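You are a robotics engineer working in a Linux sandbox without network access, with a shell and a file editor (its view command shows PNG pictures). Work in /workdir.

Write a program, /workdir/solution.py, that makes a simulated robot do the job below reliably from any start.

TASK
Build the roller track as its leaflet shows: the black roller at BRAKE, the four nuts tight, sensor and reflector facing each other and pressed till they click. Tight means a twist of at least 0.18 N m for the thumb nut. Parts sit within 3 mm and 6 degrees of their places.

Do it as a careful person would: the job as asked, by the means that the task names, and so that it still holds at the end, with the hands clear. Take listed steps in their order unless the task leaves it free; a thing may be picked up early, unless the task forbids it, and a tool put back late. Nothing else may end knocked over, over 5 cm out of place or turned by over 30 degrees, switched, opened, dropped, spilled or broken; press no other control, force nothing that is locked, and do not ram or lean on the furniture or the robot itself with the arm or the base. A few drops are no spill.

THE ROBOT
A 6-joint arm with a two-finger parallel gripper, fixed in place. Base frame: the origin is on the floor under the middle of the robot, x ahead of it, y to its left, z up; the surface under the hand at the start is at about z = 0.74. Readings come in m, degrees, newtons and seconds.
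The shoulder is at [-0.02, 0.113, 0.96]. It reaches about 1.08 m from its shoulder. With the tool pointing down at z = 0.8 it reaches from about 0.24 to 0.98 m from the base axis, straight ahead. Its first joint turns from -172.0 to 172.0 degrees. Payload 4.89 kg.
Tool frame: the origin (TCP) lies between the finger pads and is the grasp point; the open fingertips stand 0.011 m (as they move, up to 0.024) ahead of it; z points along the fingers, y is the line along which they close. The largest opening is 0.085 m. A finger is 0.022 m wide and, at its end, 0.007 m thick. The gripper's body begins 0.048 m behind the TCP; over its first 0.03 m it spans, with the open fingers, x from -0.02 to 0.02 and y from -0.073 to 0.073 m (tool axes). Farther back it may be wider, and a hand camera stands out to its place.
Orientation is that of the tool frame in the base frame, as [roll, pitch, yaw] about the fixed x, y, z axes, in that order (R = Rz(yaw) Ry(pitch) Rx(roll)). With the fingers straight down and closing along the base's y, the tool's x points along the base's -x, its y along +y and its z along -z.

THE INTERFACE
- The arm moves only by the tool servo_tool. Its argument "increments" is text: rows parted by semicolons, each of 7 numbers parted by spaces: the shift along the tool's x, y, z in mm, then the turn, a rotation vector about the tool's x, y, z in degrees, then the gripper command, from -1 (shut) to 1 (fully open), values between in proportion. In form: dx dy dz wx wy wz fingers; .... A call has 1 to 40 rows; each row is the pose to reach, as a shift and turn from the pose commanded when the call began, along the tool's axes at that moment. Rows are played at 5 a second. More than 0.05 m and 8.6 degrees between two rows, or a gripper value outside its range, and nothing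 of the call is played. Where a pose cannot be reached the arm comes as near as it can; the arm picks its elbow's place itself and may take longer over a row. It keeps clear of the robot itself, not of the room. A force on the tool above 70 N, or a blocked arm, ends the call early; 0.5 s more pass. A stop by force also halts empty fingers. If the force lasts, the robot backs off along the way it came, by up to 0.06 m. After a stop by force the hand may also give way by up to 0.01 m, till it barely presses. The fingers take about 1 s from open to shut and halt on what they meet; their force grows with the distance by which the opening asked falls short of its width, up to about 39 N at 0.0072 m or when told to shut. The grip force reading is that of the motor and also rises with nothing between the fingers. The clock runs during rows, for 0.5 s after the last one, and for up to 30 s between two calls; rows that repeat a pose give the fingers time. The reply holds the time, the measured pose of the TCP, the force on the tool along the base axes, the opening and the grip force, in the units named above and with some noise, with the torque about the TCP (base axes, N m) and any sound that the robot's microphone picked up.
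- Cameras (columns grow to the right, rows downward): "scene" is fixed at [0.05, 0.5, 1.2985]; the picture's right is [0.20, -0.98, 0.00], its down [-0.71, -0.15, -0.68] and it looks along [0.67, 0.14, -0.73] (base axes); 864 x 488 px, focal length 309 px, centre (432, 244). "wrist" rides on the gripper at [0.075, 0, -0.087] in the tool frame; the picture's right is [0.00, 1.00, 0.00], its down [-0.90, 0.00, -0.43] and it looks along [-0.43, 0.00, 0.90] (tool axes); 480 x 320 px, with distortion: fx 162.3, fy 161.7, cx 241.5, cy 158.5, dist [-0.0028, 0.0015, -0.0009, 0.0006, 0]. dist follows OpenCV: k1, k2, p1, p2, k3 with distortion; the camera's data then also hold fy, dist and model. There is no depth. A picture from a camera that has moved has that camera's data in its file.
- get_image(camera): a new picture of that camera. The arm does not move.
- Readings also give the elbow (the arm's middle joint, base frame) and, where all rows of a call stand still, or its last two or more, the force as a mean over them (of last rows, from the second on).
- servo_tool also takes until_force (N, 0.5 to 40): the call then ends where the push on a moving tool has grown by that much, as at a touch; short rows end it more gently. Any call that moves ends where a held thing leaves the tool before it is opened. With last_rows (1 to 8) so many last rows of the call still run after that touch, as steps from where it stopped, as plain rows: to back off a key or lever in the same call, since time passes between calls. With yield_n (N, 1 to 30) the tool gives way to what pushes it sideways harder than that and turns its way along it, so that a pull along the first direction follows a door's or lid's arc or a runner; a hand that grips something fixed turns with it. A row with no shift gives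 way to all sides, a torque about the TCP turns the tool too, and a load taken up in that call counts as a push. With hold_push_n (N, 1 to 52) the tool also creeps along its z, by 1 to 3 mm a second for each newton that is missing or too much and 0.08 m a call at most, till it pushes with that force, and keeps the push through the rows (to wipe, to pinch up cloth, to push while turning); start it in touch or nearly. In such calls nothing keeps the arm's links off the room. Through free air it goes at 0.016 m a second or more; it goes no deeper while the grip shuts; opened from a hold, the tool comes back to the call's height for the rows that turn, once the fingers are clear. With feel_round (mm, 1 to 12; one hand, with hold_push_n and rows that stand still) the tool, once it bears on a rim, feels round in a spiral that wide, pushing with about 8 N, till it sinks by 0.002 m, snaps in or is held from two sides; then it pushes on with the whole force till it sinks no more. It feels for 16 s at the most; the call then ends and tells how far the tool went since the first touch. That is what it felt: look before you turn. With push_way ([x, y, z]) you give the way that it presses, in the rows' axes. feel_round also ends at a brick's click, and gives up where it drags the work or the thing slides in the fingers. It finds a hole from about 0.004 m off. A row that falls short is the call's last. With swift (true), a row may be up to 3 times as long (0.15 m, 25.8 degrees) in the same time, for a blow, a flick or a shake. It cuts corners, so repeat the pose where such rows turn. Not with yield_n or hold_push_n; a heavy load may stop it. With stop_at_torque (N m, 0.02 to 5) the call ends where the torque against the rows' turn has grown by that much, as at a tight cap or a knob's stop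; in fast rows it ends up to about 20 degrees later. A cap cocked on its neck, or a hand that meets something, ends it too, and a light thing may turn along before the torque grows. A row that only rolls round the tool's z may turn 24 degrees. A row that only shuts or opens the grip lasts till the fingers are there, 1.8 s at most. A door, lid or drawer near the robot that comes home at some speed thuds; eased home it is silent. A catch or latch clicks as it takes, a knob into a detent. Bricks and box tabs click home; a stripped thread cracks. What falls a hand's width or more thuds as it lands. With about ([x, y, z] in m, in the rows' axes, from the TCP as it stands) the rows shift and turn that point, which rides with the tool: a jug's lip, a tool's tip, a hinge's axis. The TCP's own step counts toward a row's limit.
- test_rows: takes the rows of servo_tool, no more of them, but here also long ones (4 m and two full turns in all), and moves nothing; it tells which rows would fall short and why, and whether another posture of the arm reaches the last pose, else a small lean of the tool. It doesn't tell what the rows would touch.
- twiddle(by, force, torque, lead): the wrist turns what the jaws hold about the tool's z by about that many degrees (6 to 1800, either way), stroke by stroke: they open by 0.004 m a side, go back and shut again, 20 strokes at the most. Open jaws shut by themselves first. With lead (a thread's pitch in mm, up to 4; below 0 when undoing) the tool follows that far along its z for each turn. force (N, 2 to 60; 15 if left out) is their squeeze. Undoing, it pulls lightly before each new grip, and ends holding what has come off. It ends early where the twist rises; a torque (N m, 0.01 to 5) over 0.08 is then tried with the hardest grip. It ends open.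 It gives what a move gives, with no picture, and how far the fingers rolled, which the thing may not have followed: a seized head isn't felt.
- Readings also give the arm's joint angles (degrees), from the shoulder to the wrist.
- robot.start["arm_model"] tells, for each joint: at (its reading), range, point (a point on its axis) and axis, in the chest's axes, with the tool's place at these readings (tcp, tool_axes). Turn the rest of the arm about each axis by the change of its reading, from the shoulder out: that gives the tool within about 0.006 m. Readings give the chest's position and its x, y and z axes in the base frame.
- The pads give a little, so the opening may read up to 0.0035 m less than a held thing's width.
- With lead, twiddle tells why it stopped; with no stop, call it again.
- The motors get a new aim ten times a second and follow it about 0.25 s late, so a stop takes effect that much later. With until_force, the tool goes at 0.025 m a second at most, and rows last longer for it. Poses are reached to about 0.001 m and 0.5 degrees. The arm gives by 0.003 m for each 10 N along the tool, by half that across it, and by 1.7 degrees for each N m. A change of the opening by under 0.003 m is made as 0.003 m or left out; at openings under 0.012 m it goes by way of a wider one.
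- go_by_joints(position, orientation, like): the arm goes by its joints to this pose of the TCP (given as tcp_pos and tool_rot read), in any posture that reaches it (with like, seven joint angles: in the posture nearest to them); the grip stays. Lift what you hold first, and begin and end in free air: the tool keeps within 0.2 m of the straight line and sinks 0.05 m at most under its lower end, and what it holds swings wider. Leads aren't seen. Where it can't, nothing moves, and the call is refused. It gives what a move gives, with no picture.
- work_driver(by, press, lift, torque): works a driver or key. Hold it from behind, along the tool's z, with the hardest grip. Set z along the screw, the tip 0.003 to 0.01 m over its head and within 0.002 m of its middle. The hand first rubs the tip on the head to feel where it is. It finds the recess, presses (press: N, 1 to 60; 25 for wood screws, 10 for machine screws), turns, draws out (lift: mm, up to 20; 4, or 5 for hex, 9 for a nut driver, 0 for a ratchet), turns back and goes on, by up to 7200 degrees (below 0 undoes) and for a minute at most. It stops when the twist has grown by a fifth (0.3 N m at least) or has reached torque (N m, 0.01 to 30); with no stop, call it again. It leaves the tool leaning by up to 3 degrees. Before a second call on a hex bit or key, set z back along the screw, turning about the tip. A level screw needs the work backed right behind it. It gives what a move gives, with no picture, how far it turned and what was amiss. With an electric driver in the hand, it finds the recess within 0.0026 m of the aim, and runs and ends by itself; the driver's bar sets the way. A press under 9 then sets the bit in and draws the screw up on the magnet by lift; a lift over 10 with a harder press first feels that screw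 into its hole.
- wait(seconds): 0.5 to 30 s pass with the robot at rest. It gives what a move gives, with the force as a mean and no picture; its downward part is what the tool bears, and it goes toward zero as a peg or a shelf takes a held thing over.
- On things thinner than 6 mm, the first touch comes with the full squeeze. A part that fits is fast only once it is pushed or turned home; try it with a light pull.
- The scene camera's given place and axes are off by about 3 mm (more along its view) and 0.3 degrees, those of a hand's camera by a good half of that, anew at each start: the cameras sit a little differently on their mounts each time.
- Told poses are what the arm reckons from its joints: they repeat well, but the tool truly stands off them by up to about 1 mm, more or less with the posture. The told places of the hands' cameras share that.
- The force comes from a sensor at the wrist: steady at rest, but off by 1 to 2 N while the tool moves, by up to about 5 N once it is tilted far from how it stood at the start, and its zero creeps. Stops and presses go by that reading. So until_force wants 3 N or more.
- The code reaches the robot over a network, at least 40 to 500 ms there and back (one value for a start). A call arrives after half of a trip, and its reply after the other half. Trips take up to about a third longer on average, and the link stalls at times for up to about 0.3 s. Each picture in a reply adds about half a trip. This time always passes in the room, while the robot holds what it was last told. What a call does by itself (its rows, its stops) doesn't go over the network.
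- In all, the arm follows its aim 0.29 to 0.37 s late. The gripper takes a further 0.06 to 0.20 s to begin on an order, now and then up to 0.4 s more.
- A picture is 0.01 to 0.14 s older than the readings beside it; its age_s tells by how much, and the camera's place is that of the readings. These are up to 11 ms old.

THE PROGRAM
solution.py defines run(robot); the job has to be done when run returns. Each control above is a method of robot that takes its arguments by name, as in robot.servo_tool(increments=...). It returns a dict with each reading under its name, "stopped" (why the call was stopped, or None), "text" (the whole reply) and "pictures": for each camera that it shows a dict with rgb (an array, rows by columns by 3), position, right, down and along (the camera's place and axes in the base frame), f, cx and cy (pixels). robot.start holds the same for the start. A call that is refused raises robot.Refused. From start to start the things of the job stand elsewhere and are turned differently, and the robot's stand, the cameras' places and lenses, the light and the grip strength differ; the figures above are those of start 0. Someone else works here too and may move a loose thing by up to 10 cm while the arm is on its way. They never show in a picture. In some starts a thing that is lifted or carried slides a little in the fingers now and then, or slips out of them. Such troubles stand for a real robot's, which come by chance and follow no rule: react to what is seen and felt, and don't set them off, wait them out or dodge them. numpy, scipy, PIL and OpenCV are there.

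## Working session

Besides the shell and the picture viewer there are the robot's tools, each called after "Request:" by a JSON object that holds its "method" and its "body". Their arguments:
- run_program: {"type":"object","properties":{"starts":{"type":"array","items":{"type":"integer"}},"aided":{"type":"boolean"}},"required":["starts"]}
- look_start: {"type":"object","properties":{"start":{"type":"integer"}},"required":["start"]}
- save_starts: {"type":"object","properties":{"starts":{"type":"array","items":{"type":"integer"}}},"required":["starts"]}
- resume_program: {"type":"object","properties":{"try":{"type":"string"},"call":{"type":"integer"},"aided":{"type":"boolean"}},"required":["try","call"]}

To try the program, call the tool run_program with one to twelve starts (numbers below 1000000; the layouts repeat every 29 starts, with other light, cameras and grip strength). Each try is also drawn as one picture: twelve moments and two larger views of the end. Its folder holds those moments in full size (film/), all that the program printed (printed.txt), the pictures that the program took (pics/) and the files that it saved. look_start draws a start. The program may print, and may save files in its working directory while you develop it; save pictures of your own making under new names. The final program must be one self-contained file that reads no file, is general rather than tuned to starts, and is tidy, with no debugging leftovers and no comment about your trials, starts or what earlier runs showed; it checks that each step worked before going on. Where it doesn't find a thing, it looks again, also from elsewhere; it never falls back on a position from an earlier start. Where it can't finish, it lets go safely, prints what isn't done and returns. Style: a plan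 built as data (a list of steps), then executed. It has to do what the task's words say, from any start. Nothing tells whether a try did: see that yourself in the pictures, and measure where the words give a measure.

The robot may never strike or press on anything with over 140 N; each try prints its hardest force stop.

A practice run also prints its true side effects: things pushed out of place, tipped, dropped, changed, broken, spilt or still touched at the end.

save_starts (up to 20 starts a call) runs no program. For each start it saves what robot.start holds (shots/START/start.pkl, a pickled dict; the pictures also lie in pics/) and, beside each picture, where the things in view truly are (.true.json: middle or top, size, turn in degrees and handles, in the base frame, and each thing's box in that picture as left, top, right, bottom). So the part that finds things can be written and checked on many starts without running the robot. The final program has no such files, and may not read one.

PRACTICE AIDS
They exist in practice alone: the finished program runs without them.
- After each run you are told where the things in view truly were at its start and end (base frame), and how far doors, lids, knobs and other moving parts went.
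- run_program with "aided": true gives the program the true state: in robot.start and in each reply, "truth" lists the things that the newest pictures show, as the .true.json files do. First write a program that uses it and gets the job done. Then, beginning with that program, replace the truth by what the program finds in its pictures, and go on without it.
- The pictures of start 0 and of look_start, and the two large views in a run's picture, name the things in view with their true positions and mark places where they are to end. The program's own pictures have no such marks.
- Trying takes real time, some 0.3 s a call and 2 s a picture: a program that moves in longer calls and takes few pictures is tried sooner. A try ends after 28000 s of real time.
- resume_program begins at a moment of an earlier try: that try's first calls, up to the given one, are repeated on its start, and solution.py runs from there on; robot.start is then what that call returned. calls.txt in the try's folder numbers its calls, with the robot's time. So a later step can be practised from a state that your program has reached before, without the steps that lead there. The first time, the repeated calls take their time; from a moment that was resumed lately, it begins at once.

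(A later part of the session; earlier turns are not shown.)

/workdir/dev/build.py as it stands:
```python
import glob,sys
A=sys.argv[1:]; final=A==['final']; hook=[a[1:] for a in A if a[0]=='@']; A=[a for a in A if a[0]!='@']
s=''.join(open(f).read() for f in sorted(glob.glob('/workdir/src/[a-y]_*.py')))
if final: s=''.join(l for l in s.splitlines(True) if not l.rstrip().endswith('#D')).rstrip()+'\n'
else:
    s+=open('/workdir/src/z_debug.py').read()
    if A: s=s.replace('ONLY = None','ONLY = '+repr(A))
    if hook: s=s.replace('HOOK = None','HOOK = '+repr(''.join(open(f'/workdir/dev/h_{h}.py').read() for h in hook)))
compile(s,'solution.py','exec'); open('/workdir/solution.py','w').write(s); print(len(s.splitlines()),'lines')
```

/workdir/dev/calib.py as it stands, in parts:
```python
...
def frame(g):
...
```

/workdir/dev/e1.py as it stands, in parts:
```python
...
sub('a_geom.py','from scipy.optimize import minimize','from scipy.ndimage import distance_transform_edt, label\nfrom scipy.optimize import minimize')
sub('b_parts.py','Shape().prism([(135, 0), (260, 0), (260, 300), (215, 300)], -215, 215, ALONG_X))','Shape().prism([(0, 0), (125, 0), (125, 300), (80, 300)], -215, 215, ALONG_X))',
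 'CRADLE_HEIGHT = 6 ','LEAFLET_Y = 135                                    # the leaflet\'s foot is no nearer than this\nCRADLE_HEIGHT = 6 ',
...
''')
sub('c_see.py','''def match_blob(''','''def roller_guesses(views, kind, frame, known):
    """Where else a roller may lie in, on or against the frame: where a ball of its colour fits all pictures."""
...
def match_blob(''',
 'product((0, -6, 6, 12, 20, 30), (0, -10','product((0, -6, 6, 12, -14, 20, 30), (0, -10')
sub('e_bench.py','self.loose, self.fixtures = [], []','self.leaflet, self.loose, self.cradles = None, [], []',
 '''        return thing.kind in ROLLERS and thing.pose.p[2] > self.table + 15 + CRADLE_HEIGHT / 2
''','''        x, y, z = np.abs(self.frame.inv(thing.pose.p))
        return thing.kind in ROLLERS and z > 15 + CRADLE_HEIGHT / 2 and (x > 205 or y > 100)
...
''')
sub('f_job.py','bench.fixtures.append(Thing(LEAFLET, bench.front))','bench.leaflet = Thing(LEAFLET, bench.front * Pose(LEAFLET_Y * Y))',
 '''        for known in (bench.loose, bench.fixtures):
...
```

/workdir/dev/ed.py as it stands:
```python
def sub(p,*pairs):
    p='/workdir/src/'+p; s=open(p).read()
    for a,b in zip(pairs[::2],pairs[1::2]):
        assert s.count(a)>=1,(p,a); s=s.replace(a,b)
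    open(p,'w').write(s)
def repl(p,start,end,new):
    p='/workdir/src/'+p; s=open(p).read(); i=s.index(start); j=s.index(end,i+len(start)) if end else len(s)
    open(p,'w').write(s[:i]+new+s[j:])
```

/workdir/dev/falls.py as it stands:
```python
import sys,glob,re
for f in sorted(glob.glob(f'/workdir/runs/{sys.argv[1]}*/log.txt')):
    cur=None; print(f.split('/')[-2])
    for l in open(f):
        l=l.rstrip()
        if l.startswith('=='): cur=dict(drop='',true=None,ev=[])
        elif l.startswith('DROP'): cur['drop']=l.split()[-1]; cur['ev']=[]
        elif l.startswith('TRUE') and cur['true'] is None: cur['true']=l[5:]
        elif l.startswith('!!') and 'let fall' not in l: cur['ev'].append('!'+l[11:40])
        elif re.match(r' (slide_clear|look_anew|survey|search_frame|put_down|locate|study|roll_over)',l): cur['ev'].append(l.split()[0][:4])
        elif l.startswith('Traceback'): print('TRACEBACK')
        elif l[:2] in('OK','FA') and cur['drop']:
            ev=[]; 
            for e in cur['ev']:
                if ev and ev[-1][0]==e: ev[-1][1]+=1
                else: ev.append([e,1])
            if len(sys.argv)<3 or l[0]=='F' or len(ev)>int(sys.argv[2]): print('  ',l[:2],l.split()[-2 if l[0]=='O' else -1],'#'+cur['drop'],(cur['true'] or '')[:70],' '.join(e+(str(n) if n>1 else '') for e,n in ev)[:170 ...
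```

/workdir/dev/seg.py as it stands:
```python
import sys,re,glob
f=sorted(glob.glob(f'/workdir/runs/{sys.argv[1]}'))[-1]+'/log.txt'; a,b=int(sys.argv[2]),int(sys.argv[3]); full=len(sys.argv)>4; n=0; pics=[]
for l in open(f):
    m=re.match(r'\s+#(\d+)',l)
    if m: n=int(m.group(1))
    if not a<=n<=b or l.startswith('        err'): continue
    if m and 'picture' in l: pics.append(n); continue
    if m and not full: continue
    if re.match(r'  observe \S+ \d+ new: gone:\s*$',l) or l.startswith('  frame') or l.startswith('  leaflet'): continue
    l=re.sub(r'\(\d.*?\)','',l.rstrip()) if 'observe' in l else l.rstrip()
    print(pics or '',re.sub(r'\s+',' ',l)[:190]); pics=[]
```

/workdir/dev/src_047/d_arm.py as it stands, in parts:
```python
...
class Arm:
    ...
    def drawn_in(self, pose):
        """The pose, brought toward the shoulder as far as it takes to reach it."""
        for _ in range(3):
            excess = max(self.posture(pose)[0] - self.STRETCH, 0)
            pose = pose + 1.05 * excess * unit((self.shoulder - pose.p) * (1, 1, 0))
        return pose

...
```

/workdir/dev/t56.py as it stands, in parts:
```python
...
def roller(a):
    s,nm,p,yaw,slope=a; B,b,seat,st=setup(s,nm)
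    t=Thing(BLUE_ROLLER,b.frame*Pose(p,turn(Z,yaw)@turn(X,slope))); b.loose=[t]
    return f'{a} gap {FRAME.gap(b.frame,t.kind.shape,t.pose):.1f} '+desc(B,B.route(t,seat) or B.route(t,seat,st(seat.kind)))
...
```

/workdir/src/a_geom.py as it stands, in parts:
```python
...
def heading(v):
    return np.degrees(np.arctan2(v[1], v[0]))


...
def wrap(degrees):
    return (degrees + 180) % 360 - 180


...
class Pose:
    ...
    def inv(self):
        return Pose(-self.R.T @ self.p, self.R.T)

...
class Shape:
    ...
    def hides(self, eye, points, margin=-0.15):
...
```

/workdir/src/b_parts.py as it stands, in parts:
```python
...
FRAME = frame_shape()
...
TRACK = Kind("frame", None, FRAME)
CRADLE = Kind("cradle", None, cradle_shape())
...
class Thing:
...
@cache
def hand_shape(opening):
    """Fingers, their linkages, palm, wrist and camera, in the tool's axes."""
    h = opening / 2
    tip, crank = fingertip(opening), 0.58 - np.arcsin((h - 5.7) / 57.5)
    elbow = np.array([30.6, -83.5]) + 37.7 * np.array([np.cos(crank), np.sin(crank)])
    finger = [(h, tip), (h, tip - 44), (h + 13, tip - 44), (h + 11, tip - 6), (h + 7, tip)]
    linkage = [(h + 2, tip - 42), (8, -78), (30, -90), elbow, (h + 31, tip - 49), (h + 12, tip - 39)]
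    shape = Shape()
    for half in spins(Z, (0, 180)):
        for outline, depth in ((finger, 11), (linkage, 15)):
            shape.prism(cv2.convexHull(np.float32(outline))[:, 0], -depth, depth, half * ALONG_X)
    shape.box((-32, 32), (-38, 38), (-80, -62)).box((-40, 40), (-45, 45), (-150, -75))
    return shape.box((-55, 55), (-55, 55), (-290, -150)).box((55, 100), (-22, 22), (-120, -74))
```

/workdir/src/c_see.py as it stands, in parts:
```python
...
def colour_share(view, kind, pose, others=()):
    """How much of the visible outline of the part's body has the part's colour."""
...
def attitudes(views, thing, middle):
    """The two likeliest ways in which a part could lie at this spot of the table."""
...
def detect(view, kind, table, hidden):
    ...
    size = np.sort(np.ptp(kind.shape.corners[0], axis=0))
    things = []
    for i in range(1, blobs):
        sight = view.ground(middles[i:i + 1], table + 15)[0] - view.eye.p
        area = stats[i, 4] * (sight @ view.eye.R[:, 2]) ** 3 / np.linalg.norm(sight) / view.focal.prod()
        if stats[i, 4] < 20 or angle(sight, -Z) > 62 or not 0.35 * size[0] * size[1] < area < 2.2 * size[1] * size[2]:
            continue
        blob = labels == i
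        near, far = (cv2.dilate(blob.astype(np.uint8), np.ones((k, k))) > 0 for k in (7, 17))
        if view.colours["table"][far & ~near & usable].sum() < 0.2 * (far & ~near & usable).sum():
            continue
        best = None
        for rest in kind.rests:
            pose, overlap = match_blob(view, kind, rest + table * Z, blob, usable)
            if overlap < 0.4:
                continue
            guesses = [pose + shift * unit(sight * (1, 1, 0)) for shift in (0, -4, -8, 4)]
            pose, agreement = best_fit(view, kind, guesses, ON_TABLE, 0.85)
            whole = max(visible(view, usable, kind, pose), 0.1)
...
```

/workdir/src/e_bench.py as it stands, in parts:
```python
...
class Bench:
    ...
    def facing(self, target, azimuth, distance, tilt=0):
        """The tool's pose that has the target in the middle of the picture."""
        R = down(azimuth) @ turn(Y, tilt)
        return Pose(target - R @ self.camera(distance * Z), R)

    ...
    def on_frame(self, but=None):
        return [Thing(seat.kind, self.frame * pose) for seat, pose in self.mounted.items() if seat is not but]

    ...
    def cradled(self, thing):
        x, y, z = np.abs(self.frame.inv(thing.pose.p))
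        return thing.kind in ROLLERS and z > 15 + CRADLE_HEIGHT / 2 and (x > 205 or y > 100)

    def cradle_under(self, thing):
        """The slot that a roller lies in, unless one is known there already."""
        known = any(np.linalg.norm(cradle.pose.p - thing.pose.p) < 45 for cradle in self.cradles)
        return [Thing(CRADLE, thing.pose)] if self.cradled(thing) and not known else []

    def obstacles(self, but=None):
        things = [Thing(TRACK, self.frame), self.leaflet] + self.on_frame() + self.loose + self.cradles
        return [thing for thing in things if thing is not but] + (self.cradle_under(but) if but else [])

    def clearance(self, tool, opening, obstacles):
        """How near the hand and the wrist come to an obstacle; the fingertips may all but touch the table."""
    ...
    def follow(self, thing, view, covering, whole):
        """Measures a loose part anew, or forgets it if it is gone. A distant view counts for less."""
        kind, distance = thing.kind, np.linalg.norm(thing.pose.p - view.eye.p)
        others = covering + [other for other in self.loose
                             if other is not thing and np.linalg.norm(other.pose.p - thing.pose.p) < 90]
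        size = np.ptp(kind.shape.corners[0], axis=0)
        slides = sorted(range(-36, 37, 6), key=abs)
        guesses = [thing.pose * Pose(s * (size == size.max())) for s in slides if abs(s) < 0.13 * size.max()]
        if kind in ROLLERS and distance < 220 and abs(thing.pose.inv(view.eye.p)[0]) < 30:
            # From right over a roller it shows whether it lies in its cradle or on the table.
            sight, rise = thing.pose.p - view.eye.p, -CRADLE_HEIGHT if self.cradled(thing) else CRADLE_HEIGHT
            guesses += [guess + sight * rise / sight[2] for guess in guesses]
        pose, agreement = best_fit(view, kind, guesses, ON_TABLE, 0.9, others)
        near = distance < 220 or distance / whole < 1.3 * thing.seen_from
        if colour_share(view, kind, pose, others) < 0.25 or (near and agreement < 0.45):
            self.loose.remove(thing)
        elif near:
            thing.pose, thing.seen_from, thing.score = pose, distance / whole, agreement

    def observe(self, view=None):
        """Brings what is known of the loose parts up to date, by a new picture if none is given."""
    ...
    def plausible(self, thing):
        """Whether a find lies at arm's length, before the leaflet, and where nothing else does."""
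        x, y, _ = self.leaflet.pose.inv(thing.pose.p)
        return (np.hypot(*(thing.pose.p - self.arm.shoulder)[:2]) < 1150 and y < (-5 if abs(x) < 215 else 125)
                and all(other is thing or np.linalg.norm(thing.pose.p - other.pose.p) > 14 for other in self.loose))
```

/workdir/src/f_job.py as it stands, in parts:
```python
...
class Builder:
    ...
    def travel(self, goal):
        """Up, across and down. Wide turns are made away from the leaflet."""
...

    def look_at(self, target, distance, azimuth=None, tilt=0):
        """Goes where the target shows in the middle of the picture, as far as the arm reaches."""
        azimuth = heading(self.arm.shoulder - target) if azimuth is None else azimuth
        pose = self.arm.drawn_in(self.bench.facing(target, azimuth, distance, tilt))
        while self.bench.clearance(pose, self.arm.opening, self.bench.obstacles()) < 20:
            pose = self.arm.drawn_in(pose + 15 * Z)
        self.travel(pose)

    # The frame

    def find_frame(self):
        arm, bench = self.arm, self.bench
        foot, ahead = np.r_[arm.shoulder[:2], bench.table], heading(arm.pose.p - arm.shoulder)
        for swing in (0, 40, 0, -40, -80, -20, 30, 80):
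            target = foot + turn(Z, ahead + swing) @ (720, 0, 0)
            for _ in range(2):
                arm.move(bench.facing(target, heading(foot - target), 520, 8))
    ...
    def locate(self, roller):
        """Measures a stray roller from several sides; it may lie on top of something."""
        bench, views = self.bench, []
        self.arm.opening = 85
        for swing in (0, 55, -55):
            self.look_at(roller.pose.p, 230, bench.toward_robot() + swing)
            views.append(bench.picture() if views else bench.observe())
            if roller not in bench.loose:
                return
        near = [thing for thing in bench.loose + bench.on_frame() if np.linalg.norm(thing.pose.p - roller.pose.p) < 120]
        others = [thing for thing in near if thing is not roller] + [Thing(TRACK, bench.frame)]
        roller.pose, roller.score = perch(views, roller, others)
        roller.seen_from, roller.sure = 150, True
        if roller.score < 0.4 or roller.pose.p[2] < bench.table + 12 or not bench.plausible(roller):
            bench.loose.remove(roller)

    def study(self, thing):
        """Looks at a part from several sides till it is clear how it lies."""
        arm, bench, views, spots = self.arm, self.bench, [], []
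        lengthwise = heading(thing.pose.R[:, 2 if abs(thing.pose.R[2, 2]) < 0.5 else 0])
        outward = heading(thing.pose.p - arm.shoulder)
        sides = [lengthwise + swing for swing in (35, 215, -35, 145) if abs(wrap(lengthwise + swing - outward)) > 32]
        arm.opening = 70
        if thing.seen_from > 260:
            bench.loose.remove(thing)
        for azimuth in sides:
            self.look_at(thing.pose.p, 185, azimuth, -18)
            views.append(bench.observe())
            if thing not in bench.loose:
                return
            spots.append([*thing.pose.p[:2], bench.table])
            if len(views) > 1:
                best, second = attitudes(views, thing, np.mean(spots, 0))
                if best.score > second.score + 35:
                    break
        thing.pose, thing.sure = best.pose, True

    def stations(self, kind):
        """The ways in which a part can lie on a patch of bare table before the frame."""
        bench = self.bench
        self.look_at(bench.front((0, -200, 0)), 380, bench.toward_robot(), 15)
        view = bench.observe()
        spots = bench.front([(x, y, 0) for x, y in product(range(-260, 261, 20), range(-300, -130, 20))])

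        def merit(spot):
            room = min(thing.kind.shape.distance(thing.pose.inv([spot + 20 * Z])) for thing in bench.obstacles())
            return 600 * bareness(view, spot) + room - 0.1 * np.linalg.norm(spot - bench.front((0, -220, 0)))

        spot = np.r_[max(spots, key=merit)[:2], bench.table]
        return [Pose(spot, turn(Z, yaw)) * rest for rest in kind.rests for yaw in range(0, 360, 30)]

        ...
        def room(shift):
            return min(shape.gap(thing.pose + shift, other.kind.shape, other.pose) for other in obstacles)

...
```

View /workdir/dev/c.png

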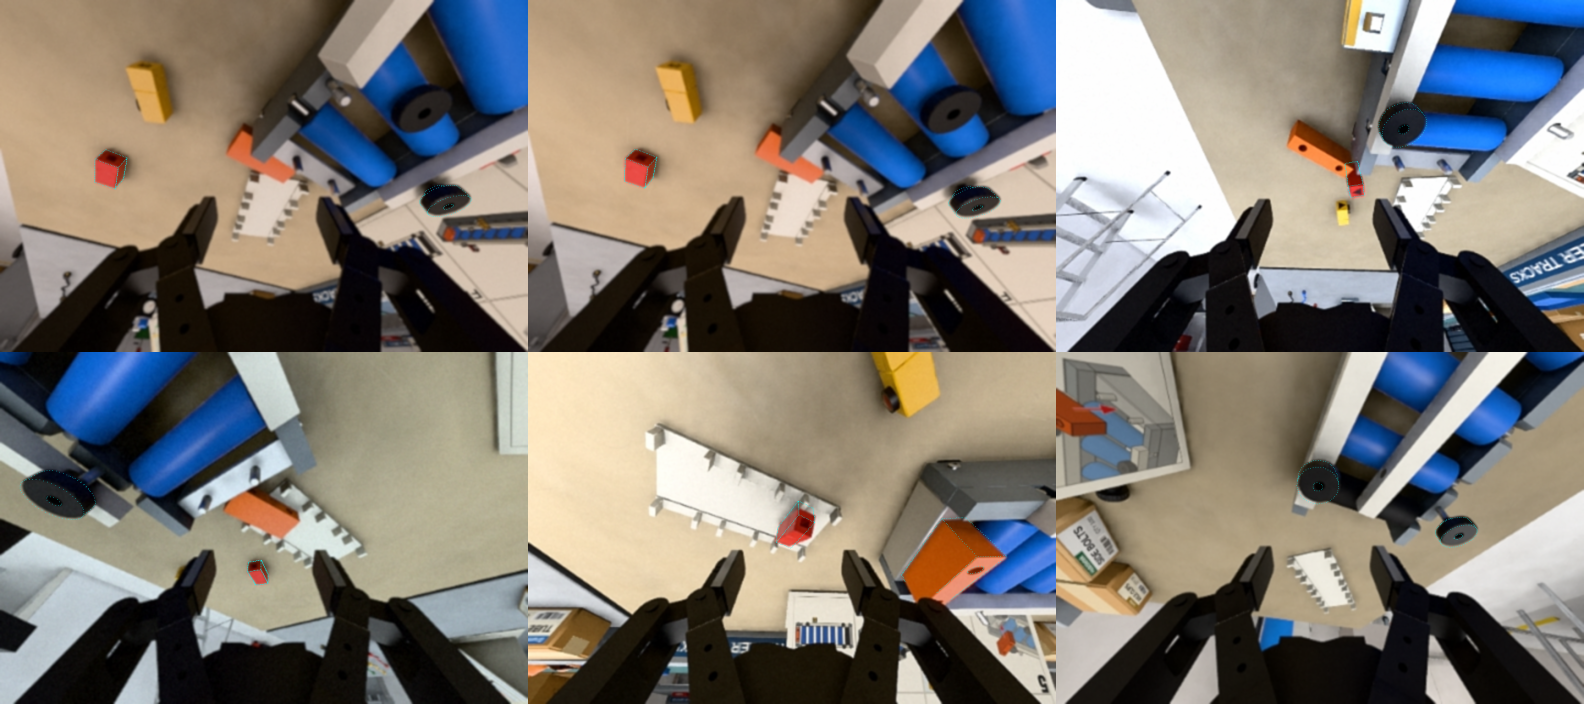

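```bash
cd /workdir/dev; cat > e.py <<'E'
from ed import *
repl('f_job.py','    def look_at(','    # The frame','''    def viewpoint(self, target, distance, azimuth=None, tilt=0):
        """The tool's pose for a look at the target, as far as the arm reaches and has room."""
        azimuth = heading(self.arm.shoulder - target) if azimuth is None else azimuth
        pose = self.arm.drawn_in(self.bench.facing(target, azimuth, distance, tilt))
        while self.bench.clearance(pose, self.arm.opening, self.bench.obstacles()) < 20:
            pose = self.arm.drawn_in(pose + 15 * Z)
        return pose

    def look_at(self, *view):
        self.travel(self.viewpoint(*view))

''')
repl('f_job.py','    def study(','    def stations(','''    def study(self, thing):
        """Looks at a part from several sides till it is clear how it lies."""
        arm, bench, views, spots = self.arm, self.bench, [], []
        lengthwise = heading(thing.pose.R[:, 2 if abs(thing.pose.R[2, 2]) < 0.5 else 0])
        outward = heading(thing.pose.p - arm.shoulder)
        sides = [lengthwise + swing for swing in (35, 215, -35, 145) if abs(wrap(lengthwise + swing - outward)) > 32]
        arm.opening = 70

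        def hampered(azimuth):
            eye = self.viewpoint(thing.pose.p, 185, azimuth, -18)(bench.camera.p)
            hidden = FRAME.hides(bench.frame.inv(eye), bench.frame.inv(thing.pose(thing.kind.shape.skeleton)))
            return hidden.mean() > 0.15, np.linalg.norm(eye - thing.pose.p) > 240

        if thing.seen_from > 260:       # it is looked for afresh, and the new find is studied instead
            bench.loose.remove(thing)
        for azimuth in sorted(sides, key=hampered):
            self.look_at(thing.pose.p, 185, azimuth, -18)
            views.append(bench.observe())
            if thing not in bench.loose:
                for other in near(bench.loose, thing, 45):
                    other.seen_from = min(other.seen_from, 260)
                return
            spots.append([*thing.pose.p[:2], bench.table])
            if len(views) > 1:
                best, second = attitudes(views, thing, np.mean(spots, 0))
                if best.score > second.score + 35:
                    break
        thing.pose, thing.sure = best.pose, True

''')
sub('b_parts.py','''@cache
def hand_shape''','''def near(things, thing, radius):
    """The other things whose middles lie within this radius of the thing's."""
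    return [other for other in things if other is not thing and np.linalg.norm(other.pose.p - thing.pose.p) < radius]


@cache
def hand_shape''')
sub('f_job.py','''        near = [thing for thing in bench.loose + bench.on_frame() if np.linalg.norm(thing.pose.p - roller.pose.p) < 120]
        others = [thing for thing in near if thing is not roller] + [Thing(TRACK, bench.frame)]
''','''        others = near(bench.loose + bench.on_frame(), roller, 120) + [Thing(TRACK, bench.frame)]
''')
sub('e_bench.py','''        others = covering + [other for other in self.loose
                             if other is not thing and np.linalg.norm(other.pose.p - thing.pose.p) < 90]
''','''        others = covering + near(self.loose, thing, 90)
''','''        near = distance < 220 or distance / whole < 1.3 * thing.seen_from
        if colour_share(view, kind, pose, others) < 0.25 or (near and agreement < 0.45):
            self.loose.remove(thing)
        elif near:
''','''        close = distance < 220 or distance / whole < 1.3 * thing.seen_from
        if colour_share(view, kind, pose, others) < 0.25 or (close and agreement < 0.45):
            self.loose.remove(thing)
        elif close:
''','''                and all(other is thing or np.linalg.norm(thing.pose.p - other.pose.p) > 14 for other in self.loose))
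''','''                and not near(self.loose, thing, 14))
''','''        known = any(np.linalg.norm(cradle.pose.p - thing.pose.p) < 45 for cradle in self.cradles)
        return [Thing(CRADLE, thing.pose)] if self.cradled(thing) and not known else []
''','''        return [Thing(CRADLE, thing.pose)] if self.cradled(thing) and not near(self.cradles, thing, 45) else []
''')
sub('c_see.py','''        near, far = (cv2.dilate(blob.astype(np.uint8), np.ones((k, k))) > 0 for k in (7, 17))
        if view.colours["table"][far & ~near & usable].sum() < 0.2 * (far & ~near & usable).sum():
''','''        inner, outer = (cv2.dilate(blob.astype(np.uint8), np.ones((k, k))) > 0 for k in (7, 17))
        surround = outer & ~inner & usable
        if view.colours["table"][surround].sum() < 0.2 * surround.sum():
''')
E
python3 e.py; grep -n "look_at(.*=" ../src/*.py; grep -nw near ../src/*.py | cut -c1-150; grep -n "def drawn_in" -A8 ../src/d_arm.py | head -3;  python3 seg.py 052_start10 165 330 | cut -c1-150 | head -60
```

```text
../src/a_geom.py:174:        """How near the nearest of the points comes, up to 90 mm; below 0 inside."""
../src/a_geom.py:179:        """How near this shape, in its pose, comes to another one in its place."""
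../src/b_parts.py:206:def near(things, thing, radius):
../src/e_bench.py:44:        return [Thing(CRADLE, thing.pose)] if self.cradled(thing) and not near(self.cradles, thing, 45) else []
../src/e_bench.py:51:        """How near the hand and the wrist come to an obstacle; the fingertips may all but touch the table."""
../src/e_bench.py:120:        others = covering + near(self.loose, thing, 90)
../src/e_bench.py:153:                and not near(self.loose, thing, 14))
../src/f_job.py:172:        """A loose part of this kind, seen from near by."""
../src/f_job.py:198:        others = near(bench.loose + bench.on_frame(), roller, 120) + [Thing(TRACK, bench.frame)]
../src/f_job.py:223:                for other in near(bench.loose, thing, 45):
42:    def drawn_in(self, pose):
43-        """The pose, brought toward the shoulder as far as it takes to reach it."""
44-        for _ in range(3):
 DROP guide rail 7 [-17. -2. 164.] 165
 !! TROUBLE let fall
  recover
[170]  observe 0.4s 9 new: guide rail[ 31 -152 8]0.85 gone:
[172] TRUE [([-49, -207, 8], -6, 0), ([31, -147, 8], -1, 90)]
  mount guide rail
  check guide rail
[174]  shows 0.29 0.05 [0.40 0.07 0.80 0.29 -0.35 0.11]
[176]  shows 0.44 0.13 [-1.09 -3.43 -2.92 -0.94 1.10 0.97]
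  route 0.1s guide rail [ 31. -152. 8.] [(0, 75, 0), (0, 80, 0)]
  take
[178]  roll_over
[187]  observe 0.7s 9 new: guide rail[ 32 -156 8]0.89 thumb nut[-254 -241 8]0.91 gone: thumb nut[-257 -242 7]0.98
  route 0.1s guide rail [ 32. -156. 8.] [(0, 75, 0), (0, 80, 0)]
  take
[189]  roll_over
[198]  observe 0.6s 9 new: guide rail[ 32 -160 8]0.89 gone:
  route 0.1s guide rail [ 32. -160. 8.] [(0, 74, 0), (0, 80, 0)]
  take
[200]  roll_over
[209]  observe 0.6s 9 new: guide rail[ 32 -163 8]0.89 gone:
  route 0.1s guide rail [ 32. -163. 8.] [(0, 72, 0), (0, 80, 0)]
  take
[211]  roll_over
[220]  observe 0.8s 9 new: guide rail[ 32 -167 8]0.91 gone:
  route 0.2s guide rail [ 32. -167. 8.] [(0, 73, 0), (0, 80, 0)]
  take
[222]  roll_over
 !! TROUBLE the fingertips don't find the top of the guide rail
  recover
[230]  observe 1.4s 9 new: guide rail[ -28 -111 8]0.88 gone: guide rail[ 31 -167 8]0.84
[232] TRUE [([-49, -207, 8], -6, 0), ([-28, -105, 8], 1, 90)]
  mount guide rail
  check guide rail
[234]  shows 0.3 0.05 [-0.16 0.23 1.10 0.66 0.15 0.04]
[236]  shows 0.5 0.14 [-1.05 -3.39 -2.93 -1.03 0.96 0.95]
  route 0.2s guide rail [ -28. -111. 8.] None
  stations
[238]  route 0.2s guide rail [ -28. -111. 8.] None
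  look_anew
[240]  observe 0.8s 9 new: guide rail[ -29 -110 8]0.87 gone:
  route 0.2s guide rail [ -49. -214. 8.] [(0, 86, 0), (0, 80, 0)]
  take
[242, 248]  held 0.99 0.9 [0.13 0.29 0.45 0.00 0.03 0.02]
  insert guide rail
[250]  held 0.99 0.93 [-0.04 0.30 0.18 0.00 0.20 -0.01]
  check guide rail
[257]  shows 0.99 0.98 [-0.55 -0.02 -0.53 -0.01 -0.30 0.06]
 OK put on guide rail 1 103
 == put on guide rail 2
  mount guide rail
  route 0.2s guide rail [ -29. -110. 8.] None
  stations
[259]  route 0.1s guide rail [ -29. -110. 8.] None
  slide_clear
[261]  look_anew
[269]  observe 0.3s 8 new: guide rail[ -16 -158 8]0.84 gone:
  route 0.2s guide rail [ -16. -158. 8.] [(0, 76, 0), (0, 79, 0)]
  take
[271]  roll_over
```

```bash
cd /workdir/dev; python3 build.py BRAKE "end stop" @fall @fr @fs; python3 -m pyflakes ../solution.py 2>&1 | head
```

```text
1755 lines
python3.13: No module named pyflakes
```

Request:
{"method": "run_program", "body": {"starts": [13,15,18,19,20,21,24], "aided": true}}

```text
start 13: the program ran to its end; ended at 330 s after 152 calls; force stops 0; side effects: none; picture: runs/053_start13/film.png
truly, at the start (base frame, m): track frame middle [0.52, 0.555, 0.784], turned -49.0 degrees; black brake roller middle [0.336, 0.874, 0.761], turned -17.0 degrees; blue roller middle [0.221, 0.908, 0.761], turned -17.0 degrees; blue roller middle [0.279, 0.891, 0.761], turned -17.0 degrees; blue roller middle [0.394, 0.856, 0.761], turned -17.0 degrees; blue roller middle [0.701, 0.347, 0.761], turned -21.0 degrees; blue roller middle [0.757, 0.325, 0.761], turned -21.0 degrees; blue roller middle [0.813, 0.304, 0.761], turned -21.0 degrees; guide rail middle [0.389, 0.353, 0.748], turned -48.0 degrees; guide rail middle [0.429, 0.401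, 0.748], turned 136.0 degrees; end stop middle [0.583, 0.189, 0.758], turned 41.0 degrees; thumb nut middle [0.264, 0.672, 0.747], turned 14.0 degrees; thumb nut middle [0.653, 0.115, 0.747], turned -94.0 degrees; thumb nut middle [0.269, 0.57, 0.747], turned -44.0 degrees; thumb nut middle [0.654, 0.199, 0.747], turned -71.0 degrees; light sensor middle [0.594, 0.299, 0.751], turned -143.0 degrees
truly, at the end (base frame, m): track frame middle [0.52, 0.555, 0.784], turned -48.0 degrees; black brake roller middle [0.422, 0.664, 0.787], turned -48.0 degrees; blue roller middle [0.221, 0.908, 0.761], turned -17.0 degrees; blue roller middle [0.279, 0.891, 0.761], turned -17.0 degrees; blue roller middle [0.394, 0.856, 0.761], turned -17.0 degrees; blue roller middle [0.701, 0.347, 0.761], turned -22.0 degrees; blue roller middle [0.757, 0.325, 0.761], turned -21.0 degrees; blue roller middle [0.813, 0.304, 0.761], turned -21.0 degrees; guide rail middle [0.389, 0.353, 0.748], turned -48.0 degrees; guide rail middle [0.429, 0.401, 0.748], turned 136.0 degrees; end stop middle [0.632, 0.429, 0.802], turned 132.0 degrees; thumb nut middle [0.264, 0.672, 0.747], turned 14.0 degrees; thumb nut middle [0.653, 0.115, 0.747], turned -94.0 degrees; thumb nut middle [0.269, 0.57, 0.747], turned -44.0 degrees; thumb nut middle [0.654, 0.199, 0.747], turned -71.0 degrees; light sensor middle [0.594, 0.299, 0.751], turned -143.0 degrees

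start 15: the program ran to its end; ended at 482 s after 201 calls; force stops 0; side effects: none; picture: runs/053_start15/film.png
truly, at the start (base frame, m): track frame middle [0.491, 0.62, 0.784], turned -41.0 degrees; black brake roller middle [0.272, 0.892, 0.761], turned -33.0 degrees; blue roller middle [0.171, 0.957, 0.761], turned -33.0 degrees; blue roller middle [0.222, 0.925, 0.761], turned -33.0 degrees; blue roller middle [0.322, 0.859, 0.761], turned -33.0 degrees; blue roller middle [0.703, 0.433, 0.761], turned -59.0 degrees; blue roller middle [0.734, 0.382, 0.761], turned -59.0 degrees; blue roller middle [0.765, 0.331, 0.761], turned -59.0 degrees; guide rail middle [0.231, 0.466, 0.748], turned 135.0 degrees; guide rail middle [0.323, 0.475, 0.748], turned 120.0 degrees; end stop middle [0.516, 0.255, 0.758], turned -87.0 degrees; thumb nut middle [0.175, 0.603, 0.747], turned -57.0 degrees; thumb nut middle [0.594, 0.215, 0.747], turned -79.0 degrees; thumb nut middle [0.241, 0.665, 0.747], turned 71.0 degrees; thumb nut middle [0.714, 0.213, 0.747], turned 76.0 degrees; light sensor middle [0.485, 0.35, 0.751], turned -168.0 degrees
truly, at the end (base frame, m): track frame middle [0.491, 0.62, 0.784], turned -41.0 degrees; black brake roller middle [0.381, 0.717, 0.787], turned 139.0 degrees; blue roller middle [0.171, 0.957, 0.761], turned -33.0 degrees; blue roller middle [0.221, 0.925, 0.761], turned -33.0 degrees; blue roller middle [0.322, 0.86, 0.761], turned -34.0 degrees; blue roller middle [0.703, 0.433, 0.761], turned -59.0 degrees; blue roller middle [0.734, 0.382, 0.761], turned -59.0 degrees; blue roller middle [0.765, 0.331, 0.761], turned -59.0 degrees; guide rail middle [0.231, 0.466, 0.748], turned 135.0 degrees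; guide rail middle [0.323, 0.475, 0.748], turned 120.0 degrees; end stop middle [0.617, 0.509, 0.802], turned -41.0 degrees; thumb nut middle [0.175, 0.603, 0.747], turned -57.0 degrees; thumb nut middle [0.594, 0.215, 0.747], turned -79.0 degrees; thumb nut middle [0.241, 0.665, 0.747], turned 71.0 degrees; thumb nut middle [0.714, 0.213, 0.747], turned 76.0 degrees; light sensor middle [0.485, 0.35, 0.751], turned -168.0 degrees

start 18: the program ran to its end; ended at 475 s after 196 calls; force stops 0; side effects: none; picture: runs/053_start18/film.png
truly, at the start (base frame, m): track frame middle [0.468, 0.603, 0.784], turned -42.0 degrees; black brake roller middle [0.265, 0.877, 0.761], turned -53.0 degrees; blue roller middle [0.193, 0.973, 0.761], turned -53.0 degrees; blue roller middle [0.229, 0.925, 0.761], turned -53.0 degrees; blue roller middle [0.3, 0.829, 0.761], turned -53.0 degrees; blue roller middle [0.69, 0.469, 0.761], turned -40.0 degrees; blue roller middle [0.736, 0.43, 0.761], turned -40.0 degrees; blue roller middle [0.781, 0.391, 0.761], turned -40.0 degrees; guide rail middle [0.26, 0.482, 0.748], turned 132.0 degrees; guide rail middle [0.351, 0.469, 0.748], turned -49.0 degrees; end stop middle [0.693, 0.155, 0.758], turned 143.0 degrees; thumb nut middle [0.196, 0.71, 0.747], turned -147.0 degrees; thumb nut middle [0.564, 0.201, 0.747], turned 59.0 degrees; thumb nut middle [0.214, 0.657, 0.747], turned 84.0 degrees; thumb nut middle [0.7, 0.295, 0.747], turned -132.0 degrees; light sensor middle [0.534, 0.322, 0.751], turned -67.0 degrees
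truly, at the end (base frame, m): track frame middle [0.468, 0.603, 0.784], turned -42.0 degrees; black brake roller middle [0.36, 0.7, 0.787], turned 138.0 degrees; blue roller middle [0.193, 0.973, 0.761], turned -53.0 degrees; blue roller middle [0.229, 0.925, 0.761], turned -53.0 degrees; blue roller middle [0.3, 0.829, 0.761], turned -53.0 degrees; blue roller middle [0.69, 0.469, 0.761], turned -40.0 degrees; blue roller middle [0.736, 0.43, 0.761], turned -40.0 degrees; blue roller middle [0.781, 0.391, 0.761], turned -40.0 degrees; guide rail middle [0.26, 0.482, 0.748], turned 132.0 degrees; guide rail middle [0.351, 0.469, 0.748], turned -49.0 degrees; end stop middle [0.592, 0.49, 0.802], turned 138.0 degrees; thumb nut middle [0.196, 0.71, 0.747], turned -147.0 degrees; thumb nut middle [0.564, 0.201, 0.747], turned 59.0 degrees; thumb nut middle [0.214, 0.657, 0.747], turned 84.0 degrees; thumb nut middle [0.7, 0.295, 0.747], turned -132.0 degrees; light sensor middle [0.534, 0.322, 0.751], turned -67.0 degrees

start 19: the program ran to its end; ended at 814 s after 299 calls; force stops 0; side effects: none; picture: runs/053_start19/film.png
truly, at the start (base frame, m): track frame middle [0.528, 0.593, 0.784], turned -40.0 degrees; black brake roller middle [0.296, 0.801, 0.761], turned -42.0 degrees; blue roller middle [0.206, 0.881, 0.761], turned -42.0 degrees; blue roller middle [0.251, 0.841, 0.761], turned -42.0 degrees; blue roller middle [0.34, 0.761, 0.761], turned -42.0 degrees; blue roller middle [0.699, 0.434, 0.761], turned -43.0 degrees; blue roller middle [0.742, 0.393, 0.761], turned -43.0 degrees; blue roller middle [0.786, 0.352, 0.761], turned -43.0 degrees; guide rail middle [0.411, 0.356, 0.748], turned -42.0 degrees; guide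 rail middle [0.395, 0.495, 0.748], turned -53.0 degrees; end stop middle [0.86, 0.272, 0.758], turned 126.0 degrees; thumb nut middle [0.279, 0.519, 0.747], turned 165.0 degrees; thumb nut middle [0.61, 0.177, 0.747], turned 96.0 degrees; thumb nut middle [0.206, 0.55, 0.747], turned -104.0 degrees; thumb nut middle [0.714, 0.232, 0.747], turned -143.0 degrees; light sensor middle [0.552, 0.295, 0.751], turned 112.0 degrees
truly, at the end (base frame, m): track frame middle [0.528, 0.593, 0.784], turned -40.0 degrees; black brake roller middle [0.417, 0.688, 0.787], turned 139.0 degrees; blue roller middle [0.206, 0.881, 0.761], turned -42.0 degrees; blue roller middle [0.251, 0.842, 0.761], turned -42.0 degrees; blue roller middle [0.34, 0.762, 0.761], turned -42.0 degrees; blue roller middle [0.697, 0.434, 0.761], turned -44.0 degrees; blue roller middle [0.743, 0.393, 0.761], turned -43.0 degrees; blue roller middle [0.786, 0.352, 0.761], turned -43.0 degrees; guide rail middle [0.411, 0.356, 0.748], turned -42.0 degrees; guide rail middle [0.395, 0.495, 0.748], turned -53.0 degrees; end stop middle [0.729, 0.432, 0.769], turned 136.0 degrees; thumb nut middle [0.279, 0.519, 0.747], turned 165.0 degrees; thumb nut middle [0.61, 0.177, 0.747], turned 96.0 degrees; thumb nut middle [0.206, 0.55, 0.747], turned -104.0 degrees; thumb nut middle [0.714, 0.232, 0.747], turned -143.0 degrees; light sensor middle [0.552, 0.295, 0.751], turned 112.0 degrees
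FAIL put on the end stop

start 20: the program ran to its end; ended at 499 s after 205 calls; force stops 0; side effects: none; picture: runs/053_start20/film.png
truly, at the start (base frame, m): track frame middle [0.676, 0.571, 0.784], turned -43.0 degrees; black brake roller middle [0.478, 0.813, 0.761], turned -20.0 degrees; blue roller middle [0.365, 0.855, 0.761], turned -20.0 degrees; blue roller middle [0.422, 0.834, 0.761], turned -20.0 degrees; blue roller middle [0.534, 0.793, 0.761], turned -20.0 degrees; blue roller middle [0.842, 0.399, 0.761], turned -24.0 degrees; blue roller middle [0.896, 0.375, 0.761], turned -24.0 degrees; blue roller middle [0.951, 0.35, 0.761], turned -24.0 degrees; guide rail middle [0.507, 0.434, 0.748], turned -45.0 degrees; guide rail middle [0.545, 0.472, 0.748], turned -42.0 degrees; end stop middle [0.672, 0.224, 0.758], turned -171.0 degrees; thumb nut middle [0.297, 0.655, 0.747], turned -179.0 degrees; thumb nut middle [0.782, 0.091, 0.747], turned 94.0 degrees; thumb nut middle [0.424, 0.617, 0.747], turned 65.0 degrees; thumb nut middle [0.899, 0.117, 0.747], turned -121.0 degrees; light sensor middle [0.7, 0.291, 0.751], turned -31.0 degrees
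truly, at the end (base frame, m): track frame middle [0.653, 0.548, 0.784], turned -43.0 degrees; black brake roller middle [0.547, 0.648, 0.787], turned 137.0 degrees; blue roller middle [0.365, 0.855, 0.761], turned -20.0 degrees; blue roller middle [0.422, 0.834, 0.761], turned -20.0 degrees; blue roller middle [0.534, 0.793, 0.761], turned -20.0 degrees; blue roller middle [0.843, 0.4, 0.761], turned -24.0 degrees; blue roller middle [0.896, 0.374, 0.761], turned -24.0 degrees; blue roller middle [0.951, 0.35, 0.761], turned -24.0 degrees; guide rail middle [0.507, 0.434, 0.748], turned -45.0 degrees; guide rail middle [0.545, 0.472, 0.748], turned -42.0 degrees; end stop middle [0.777, 0.433, 0.802], turned -43.0 degrees; thumb nut middle [0.297, 0.655, 0.747], turned -179.0 degrees; thumb nut middle [0.782, 0.091, 0.747], turned 94.0 degrees; thumb nut middle [0.424, 0.617, 0.747], turned 65.0 degrees; thumb nut middle [0.899, 0.117, 0.747], turned -121.0 degrees; light sensor middle [0.7, 0.291, 0.751], turned -31.0 degrees

start 21: the program ran to its end; ended at 493 s after 203 calls; force stops 0; side effects: none; picture: runs/053_start21/film.png
truly, at the start (base frame, m): track frame middle [0.637, 0.544, 0.784], turned -45.0 degrees; black brake roller middle [0.482, 0.825, 0.761], turned -59.0 degrees; blue roller middle [0.419, 0.927, 0.761], turned -59.0 degrees; blue roller middle [0.45, 0.876, 0.761], turned -59.0 degrees; blue roller middle [0.513, 0.774, 0.761], turned -59.0 degrees; blue roller middle [0.862, 0.43, 0.761], turned -65.0 degrees; blue roller middle [0.887, 0.375, 0.761], turned -65.0 degrees; blue roller middle [0.912, 0.321, 0.761], turned -65.0 degrees; guide rail middle [0.418, 0.449, 0.748], turned -46.0 degrees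; guide rail middle [0.475, 0.481, 0.748], turned 127.0 degrees; end stop middle [0.728, 0.192, 0.758], turned 115.0 degrees; thumb nut middle [0.286, 0.671, 0.747], turned -3.0 degrees; thumb nut middle [0.857, 0.141, 0.747], turned 119.0 degrees; thumb nut middle [0.403, 0.689, 0.747], turned -99.0 degrees; thumb nut middle [0.966, 0.247, 0.747], turned 108.0 degrees; light sensor middle [0.73, 0.313, 0.751], turned -112.0 degrees
truly, at the end (base frame, m): track frame middle [0.637, 0.544, 0.784], turned -45.0 degrees; black brake roller middle [0.533, 0.645, 0.787], turned -45.0 degrees; blue roller middle [0.419, 0.927, 0.761], turned -59.0 degrees; blue roller middle [0.451, 0.876, 0.761], turned -59.0 degrees; blue roller middle [0.513, 0.773, 0.761], turned -59.0 degrees; blue roller middle [0.862, 0.43, 0.761], turned -65.0 degrees; blue roller middle [0.887, 0.375, 0.761], turned -65.0 degrees; blue roller middle [0.912, 0.321, 0.761], turned -65.0 degrees; guide rail middle [0.418, 0.449, 0.748], turned -46.0 degrees; guide rail middle [0.475, 0.481, 0.748], turned 127.0 degrees; end stop middle [0.756, 0.425, 0.802], turned -45.0 degrees; thumb nut middle [0.286, 0.671, 0.747], turned -3.0 degrees; thumb nut middle [0.857, 0.141, 0.747], turned 119.0 degrees; thumb nut middle [0.403, 0.689, 0.747], turned -99.0 degrees; thumb nut middle [0.966, 0.247, 0.747], turned 108.0 degrees; light sensor middle [0.732, 0.307, 0.751], turned -110.0 degrees

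start 24: the program ran to its end; ended at 665 s after 286 calls; force stops 0; side effects: none; picture: runs/053_start24/film.png
truly, at the start (base frame, m): track frame middle [0.588, 0.516, 0.784], turned -46.0 degrees; black brake roller middle [0.413, 0.763, 0.761], turned -43.0 degrees; blue roller middle [0.325, 0.846, 0.761], turned -43.0 degrees; blue roller middle [0.369, 0.805, 0.761], turned -43.0 degrees; blue roller middle [0.456, 0.722, 0.761], turned -43.0 degrees; blue roller middle [0.751, 0.355, 0.761], turned -44.0 degrees; blue roller middle [0.794, 0.314, 0.761], turned -44.0 degrees; blue roller middle [0.837, 0.272, 0.761], turned -44.0 degrees; guide rail middle [0.477, 0.262, 0.748], turned -39.0 degrees; guide rail middle [0.455, 0.403, 0.748], turned -58.0 degrees; end stop middle [0.896, 0.196, 0.758], turned 148.0 degrees; thumb nut middle [0.235, 0.573, 0.747], turned -96.0 degrees; thumb nut middle [0.687, 0.139, 0.747], turned 60.0 degrees; thumb nut middle [0.362, 0.64, 0.747], turned 125.0 degrees; thumb nut middle [0.787, 0.081, 0.747], turned 70.0 degrees; light sensor middle [0.61, 0.273, 0.751], turned 93.0 degrees
truly, at the end (base frame, m): track frame middle [0.588, 0.516, 0.784], turned -46.0 degrees; black brake roller middle [0.487, 0.621, 0.787], turned 134.0 degrees; blue roller middle [0.325, 0.846, 0.761], turned -44.0 degrees; blue roller middle [0.369, 0.805, 0.761], turned -44.0 degrees; blue roller middle [0.455, 0.722, 0.761], turned -43.0 degrees; blue roller middle [0.751, 0.355, 0.761], turned -44.0 degrees; blue roller middle [0.795, 0.313, 0.761], turned -44.0 degrees; blue roller middle [0.838, 0.272, 0.761], turned -44.0 degrees; guide rail middle [0.477, 0.262, 0.748], turned -39.0 degrees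; guide rail middle [0.455, 0.403, 0.748], turned -58.0 degrees; end stop middle [0.771, 0.324, 0.77], turned 136.0 degrees; thumb nut middle [0.235, 0.573, 0.747], turned -96.0 degrees; thumb nut middle [0.687, 0.139, 0.747], turned 60.0 degrees; thumb nut middle [0.362, 0.64, 0.747], turned 125.0 degrees; thumb nut middle [0.787, 0.081, 0.747], turned 70.0 degrees; light sensor middle [0.61, 0.273, 0.751], turned 93.0 degrees
FAIL put on the end stop
```

```bash
cd /workdir/dev; python3 falls.py 053 | cut -c1-230; grep -l Traceback ../runs/05[123]*/log.txt
```

```text
053_start13
   OK BRAKE #31 [([-227, -1, 15], 0, 90)] sear loca
   OK stop #93 [([206, 64, 9], -102, 90)] stud2 put_ stud
053_start15
   OK BRAKE #33 [([-197, 30, 15], -177, 90)] sear loca look surv sear loca slid look surv loca
   OK stop #145 [([185, -105, 9], 62, 90)] stud2 put_ stud
053_start18
   OK BRAKE #31 [([-196, 29, 15], 179, 90)] sear loca look surv sear loca slid look surv sear loca2
   OK stop #161 [([237, -45, 18], 179, 0)] stud2
053_start19
   OK BRAKE #31 [([-206, 7, 15], 180, 90)] sear loca look loca slid look loca
   FA stop #122 [([256, 9, 29], 177, 41)] surv sear surv stud surv sear surv2 !no end stop is to be seen stud sear surv stud surv sear surv stud !no end stop is to be seen surv stud surv2 stud sear surv2 !no end 
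053_start20
   OK BRAKE #39 [] sear loca
   OK stop #101 [([224, -66, 9], 42, 90)] stud2 look stud slid look stud put_ stud !stopped in row 8: the held th stud2
053_start21
   OK BRAKE #31 [([-202, 35, 16], 1, 90)] sear loca look loca slid look loca !the fingers met something at  sear
   OK stop #147 [([214, -45, 10], 58, 90)] stud2 put_ stud
053_start24
   OK BRAKE #31 [([-199, 32, 15], 178, 90)] sear loca look surv sear loca slid look surv loca
   FA stop #143 [([264, -2, 30], -178, 44)] surv stud surv3 stud surv2 !no end stop is to be seen stud2 surv stud2 sear surv stud !no end stop is to be seen stud3 surv stud sear surv stud !no end stop is to be seen
```

```bash
cd /workdir/dev; python3 build.py final; awk 'length>120' ../solution.py; grep -n "log(\|#D\|fmt(\|dbg" ../solution.py; python3 - <<'E'
import ast,re,builtins
s=open('/workdir/solution.py').read(); t=ast.parse(s)
defs=[n.name for n in ast.walk(t) if isinstance(n,(ast.FunctionDef,ast.ClassDef))]
consts=[x.id for n in t.body if isinstance(n,ast.Assign) for tt in n.targets for x in ast.walk(tt) if isinstance(x,ast.Name)]
imps=[a.asname or a.name for n in t.body if isinstance(n,(ast.Import,ast.ImportFrom)) for a in n.names]
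for d in set(defs+consts+imps):
    if len(re.findall(r'\b'+re.escape(d)+r'\b',s))<2: print('unused',d)
# undefined globals
import symtable
def walk(tb):
    for sym in tb.get_symbols():
        if sym.is_global() and sym.is_referenced(): yield sym.get_name()
    for c in tb.get_children(): yield from walk(c)
g={}; exec(s,g); print('undefined',{n for n in walk(symtable.symtable(s,'s','exec')) if n not in g and not hasattr(builtins,n)})
E
diff final_047.py ../solution.py | grep -c '^[<>]'; cp ../solution.py final_054.py; rm -rf src_054; cp -r ../src src_054; md5sum ../solution.py
```

```text
1677 lines
422:    warm, yellowish = -np.diff(np.log(rgb + 8)).transpose(2, 0, 1)
unused __call__
unused run
unused __add__
unused __mul__
undefined {'along', 'side', 'axis', 'half', 'k'}
209
ec168312da2aa3afcb7665112a3e573f  ../solution.py
```

Request:
{"method": "run_program", "body": {"starts": [4101,654321], "aided": false}}

```text
start 4101: the program ran to its end; ended at 2010 s after 572 calls; force stops 0; side effects: none; picture: runs/054_start4101/film.png
truly, at the start (base frame, m): track frame middle [0.56, 0.605, 0.784], turned -38.0 degrees; black brake roller middle [0.343, 0.829, 0.761], turned -75.0 degrees; blue roller middle [0.311, 0.944, 0.761], turned -75.0 degrees; blue roller middle [0.327, 0.886, 0.761], turned -75.0 degrees; blue roller middle [0.358, 0.771, 0.761], turned -75.0 degrees; blue roller middle [0.734, 0.419, 0.761], turned -18.0 degrees; blue roller middle [0.791, 0.401, 0.761], turned -18.0 degrees; blue roller middle [0.848, 0.383, 0.761], turned -18.0 degrees; guide rail middle [0.437, 0.413, 0.748], turned 139.0 degrees; guide rail middle [0.431, 0.504, 0.748], turned -40.0 degrees; end stop middle [0.63, 0.205, 0.758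], turned -54.0 degrees; thumb nut middle [0.219, 0.623, 0.747], turned -15.0 degrees; thumb nut middle [0.714, 0.159, 0.747], turned 156.0 degrees; thumb nut middle [0.247, 0.673, 0.747], turned -163.0 degrees; thumb nut middle [0.791, 0.243, 0.747], turned 4.0 degrees; light sensor middle [0.631, 0.336, 0.751], turned -25.0 degrees
truly, at the end (base frame, m): track frame middle [0.559, 0.604, 0.784], turned -38.0 degrees; black brake roller middle [0.445, 0.694, 0.787], turned -39.0 degrees; blue roller middle [0.482, 0.667, 0.787], turned -38.0 degrees; blue roller middle [0.662, 0.525, 0.787], turned -38.0 degrees; blue roller middle [0.554, 0.61, 0.787], turned -38.0 degrees; blue roller middle [0.518, 0.639, 0.787], turned -38.0 degrees; blue roller middle [0.59, 0.581, 0.787], turned -38.0 degrees; blue roller middle [0.626, 0.553, 0.787], turned -38.0 degrees; guide rail middle [0.515, 0.563, 0.808], turned 141.0 degrees; guide rail middle [0.591, 0.656, 0.808], turned -39.0 degrees; end stop middle [0.692, 0.5, 0.802], turned -39.0 degrees; thumb nut middle [0.5, 0.728, 0.823], turned 135.0 degrees; thumb nut middle [0.681, 0.585, 0.823], turned 175.0 degrees; thumb nut middle [0.426, 0.634, 0.823], turned -177.0 degrees; thumb nut middle [0.606, 0.491, 0.823], turned 14.0 degrees; light sensor middle [0.555, 0.501, 0.822], turned -38.0 degrees
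put on guide rail 2: stopped in row 8: the held thing left the tool
start thumb nut 1: the thumb nut sits badly in the fingers
The roller track is built.

start 654321: the program ran to its end; ended at 1872 s after 583 calls; force stops 0; side effects: none; picture: runs/054_start654321/film.png
truly, at the start (base frame, m): track frame middle [0.441, 0.528, 0.784], turned -46.0 degrees; black brake roller middle [0.319, 0.835, 0.761], turned -38.0 degrees; blue roller middle [0.225, 0.909, 0.761], turned -38.0 degrees; blue roller middle [0.272, 0.872, 0.761], turned -38.0 degrees; blue roller middle [0.367, 0.798, 0.761], turned -38.0 degrees; blue roller middle [0.743, 0.43, 0.761], turned -43.0 degrees; blue roller middle [0.787, 0.389, 0.761], turned -43.0 degrees; blue roller middle [0.831, 0.348, 0.761], turned -43.0 degrees; guide rail middle [0.377, 0.297, 0.748], turned -37.0 degrees; guide rail middle [0.368, 0.404, 0.748], turned -50.0 degrees; end stop middle [0.656, 0.205, 0.758], turned -78.0 degrees; thumb nut middle [0.202, 0.522, 0.747], turned 152.0 degrees; thumb nut middle [0.495, 0.151, 0.747], turned 34.0 degrees; thumb nut middle [0.254, 0.708, 0.747], turned 10.0 degrees; thumb nut middle [0.777, 0.223, 0.747], turned 124.0 degrees; light sensor middle [0.603, 0.373, 0.751], turned 63.0 degrees
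truly, at the end (base frame, m): track frame middle [0.441, 0.528, 0.784], turned -46.0 degrees; black brake roller middle [0.339, 0.633, 0.787], turned -46.0 degrees; blue roller middle [0.53, 0.435, 0.787], turned -46.0 degrees; blue roller middle [0.435, 0.534, 0.787], turned -46.0 degrees; blue roller middle [0.371, 0.599, 0.787], turned -46.0 degrees; blue roller middle [0.403, 0.567, 0.787], turned -46.0 degrees; blue roller middle [0.467, 0.5, 0.787], turned -46.0 degrees; blue roller middle [0.498, 0.467, 0.787], turned -46.0 degrees; guide rail middle [0.392, 0.493, 0.808], turned -46.0 degrees; guide rail middle [0.479, 0.575, 0.808], turned -46.0 degrees; end stop middle [0.557, 0.407, 0.802], turned -46.0 degrees; thumb nut middle [0.312, 0.575, 0.823], turned 134.0 degrees; thumb nut middle [0.558, 0.492, 0.823], turned 64.0 degrees; thumb nut middle [0.398, 0.658, 0.823], turned -15.0 degrees; thumb nut middle [0.472, 0.409, 0.823], turned 130.0 degrees; light sensor middle [0.422, 0.426, 0.822], turned -46.0 degrees
lay in the blue roller 1: stopped in row 8: the held thing left the tool
put on the reflector: stopped in row 4: the held thing left the tool
The roller track is built.
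```

```bash
cd /workdir/runs; for d in 054_start4101 054_start654321 047_start7777 047_start88888; do echo $d; tail -1 $d/calls.txt | cut -c1-100; ls -l --time-style=full-iso $d/pics | awk '{print $7}' | sort | sed -n '2p;$p'; ls $d/pics/*.png | wc -l; done; uptime
```

```text
054_start4101
572 2009.5 s servo_tool
00:00:00.000000000
00:00:00.000000000
145
054_start654321
583 1872.0 s servo_tool
00:00:00.000000000
00:00:00.000000000
152
047_start7777
466 1679.4 s servo_tool
00:00:00.000000000
00:00:00.000000000
116
047_start88888
480 1614.6 s servo_tool
00:00:00.000000000
00:00:00.000000000
121
 06:18:17 up 1 day,  7:30,  0 users,  load average: 0.79, 0.26, 0.14
```

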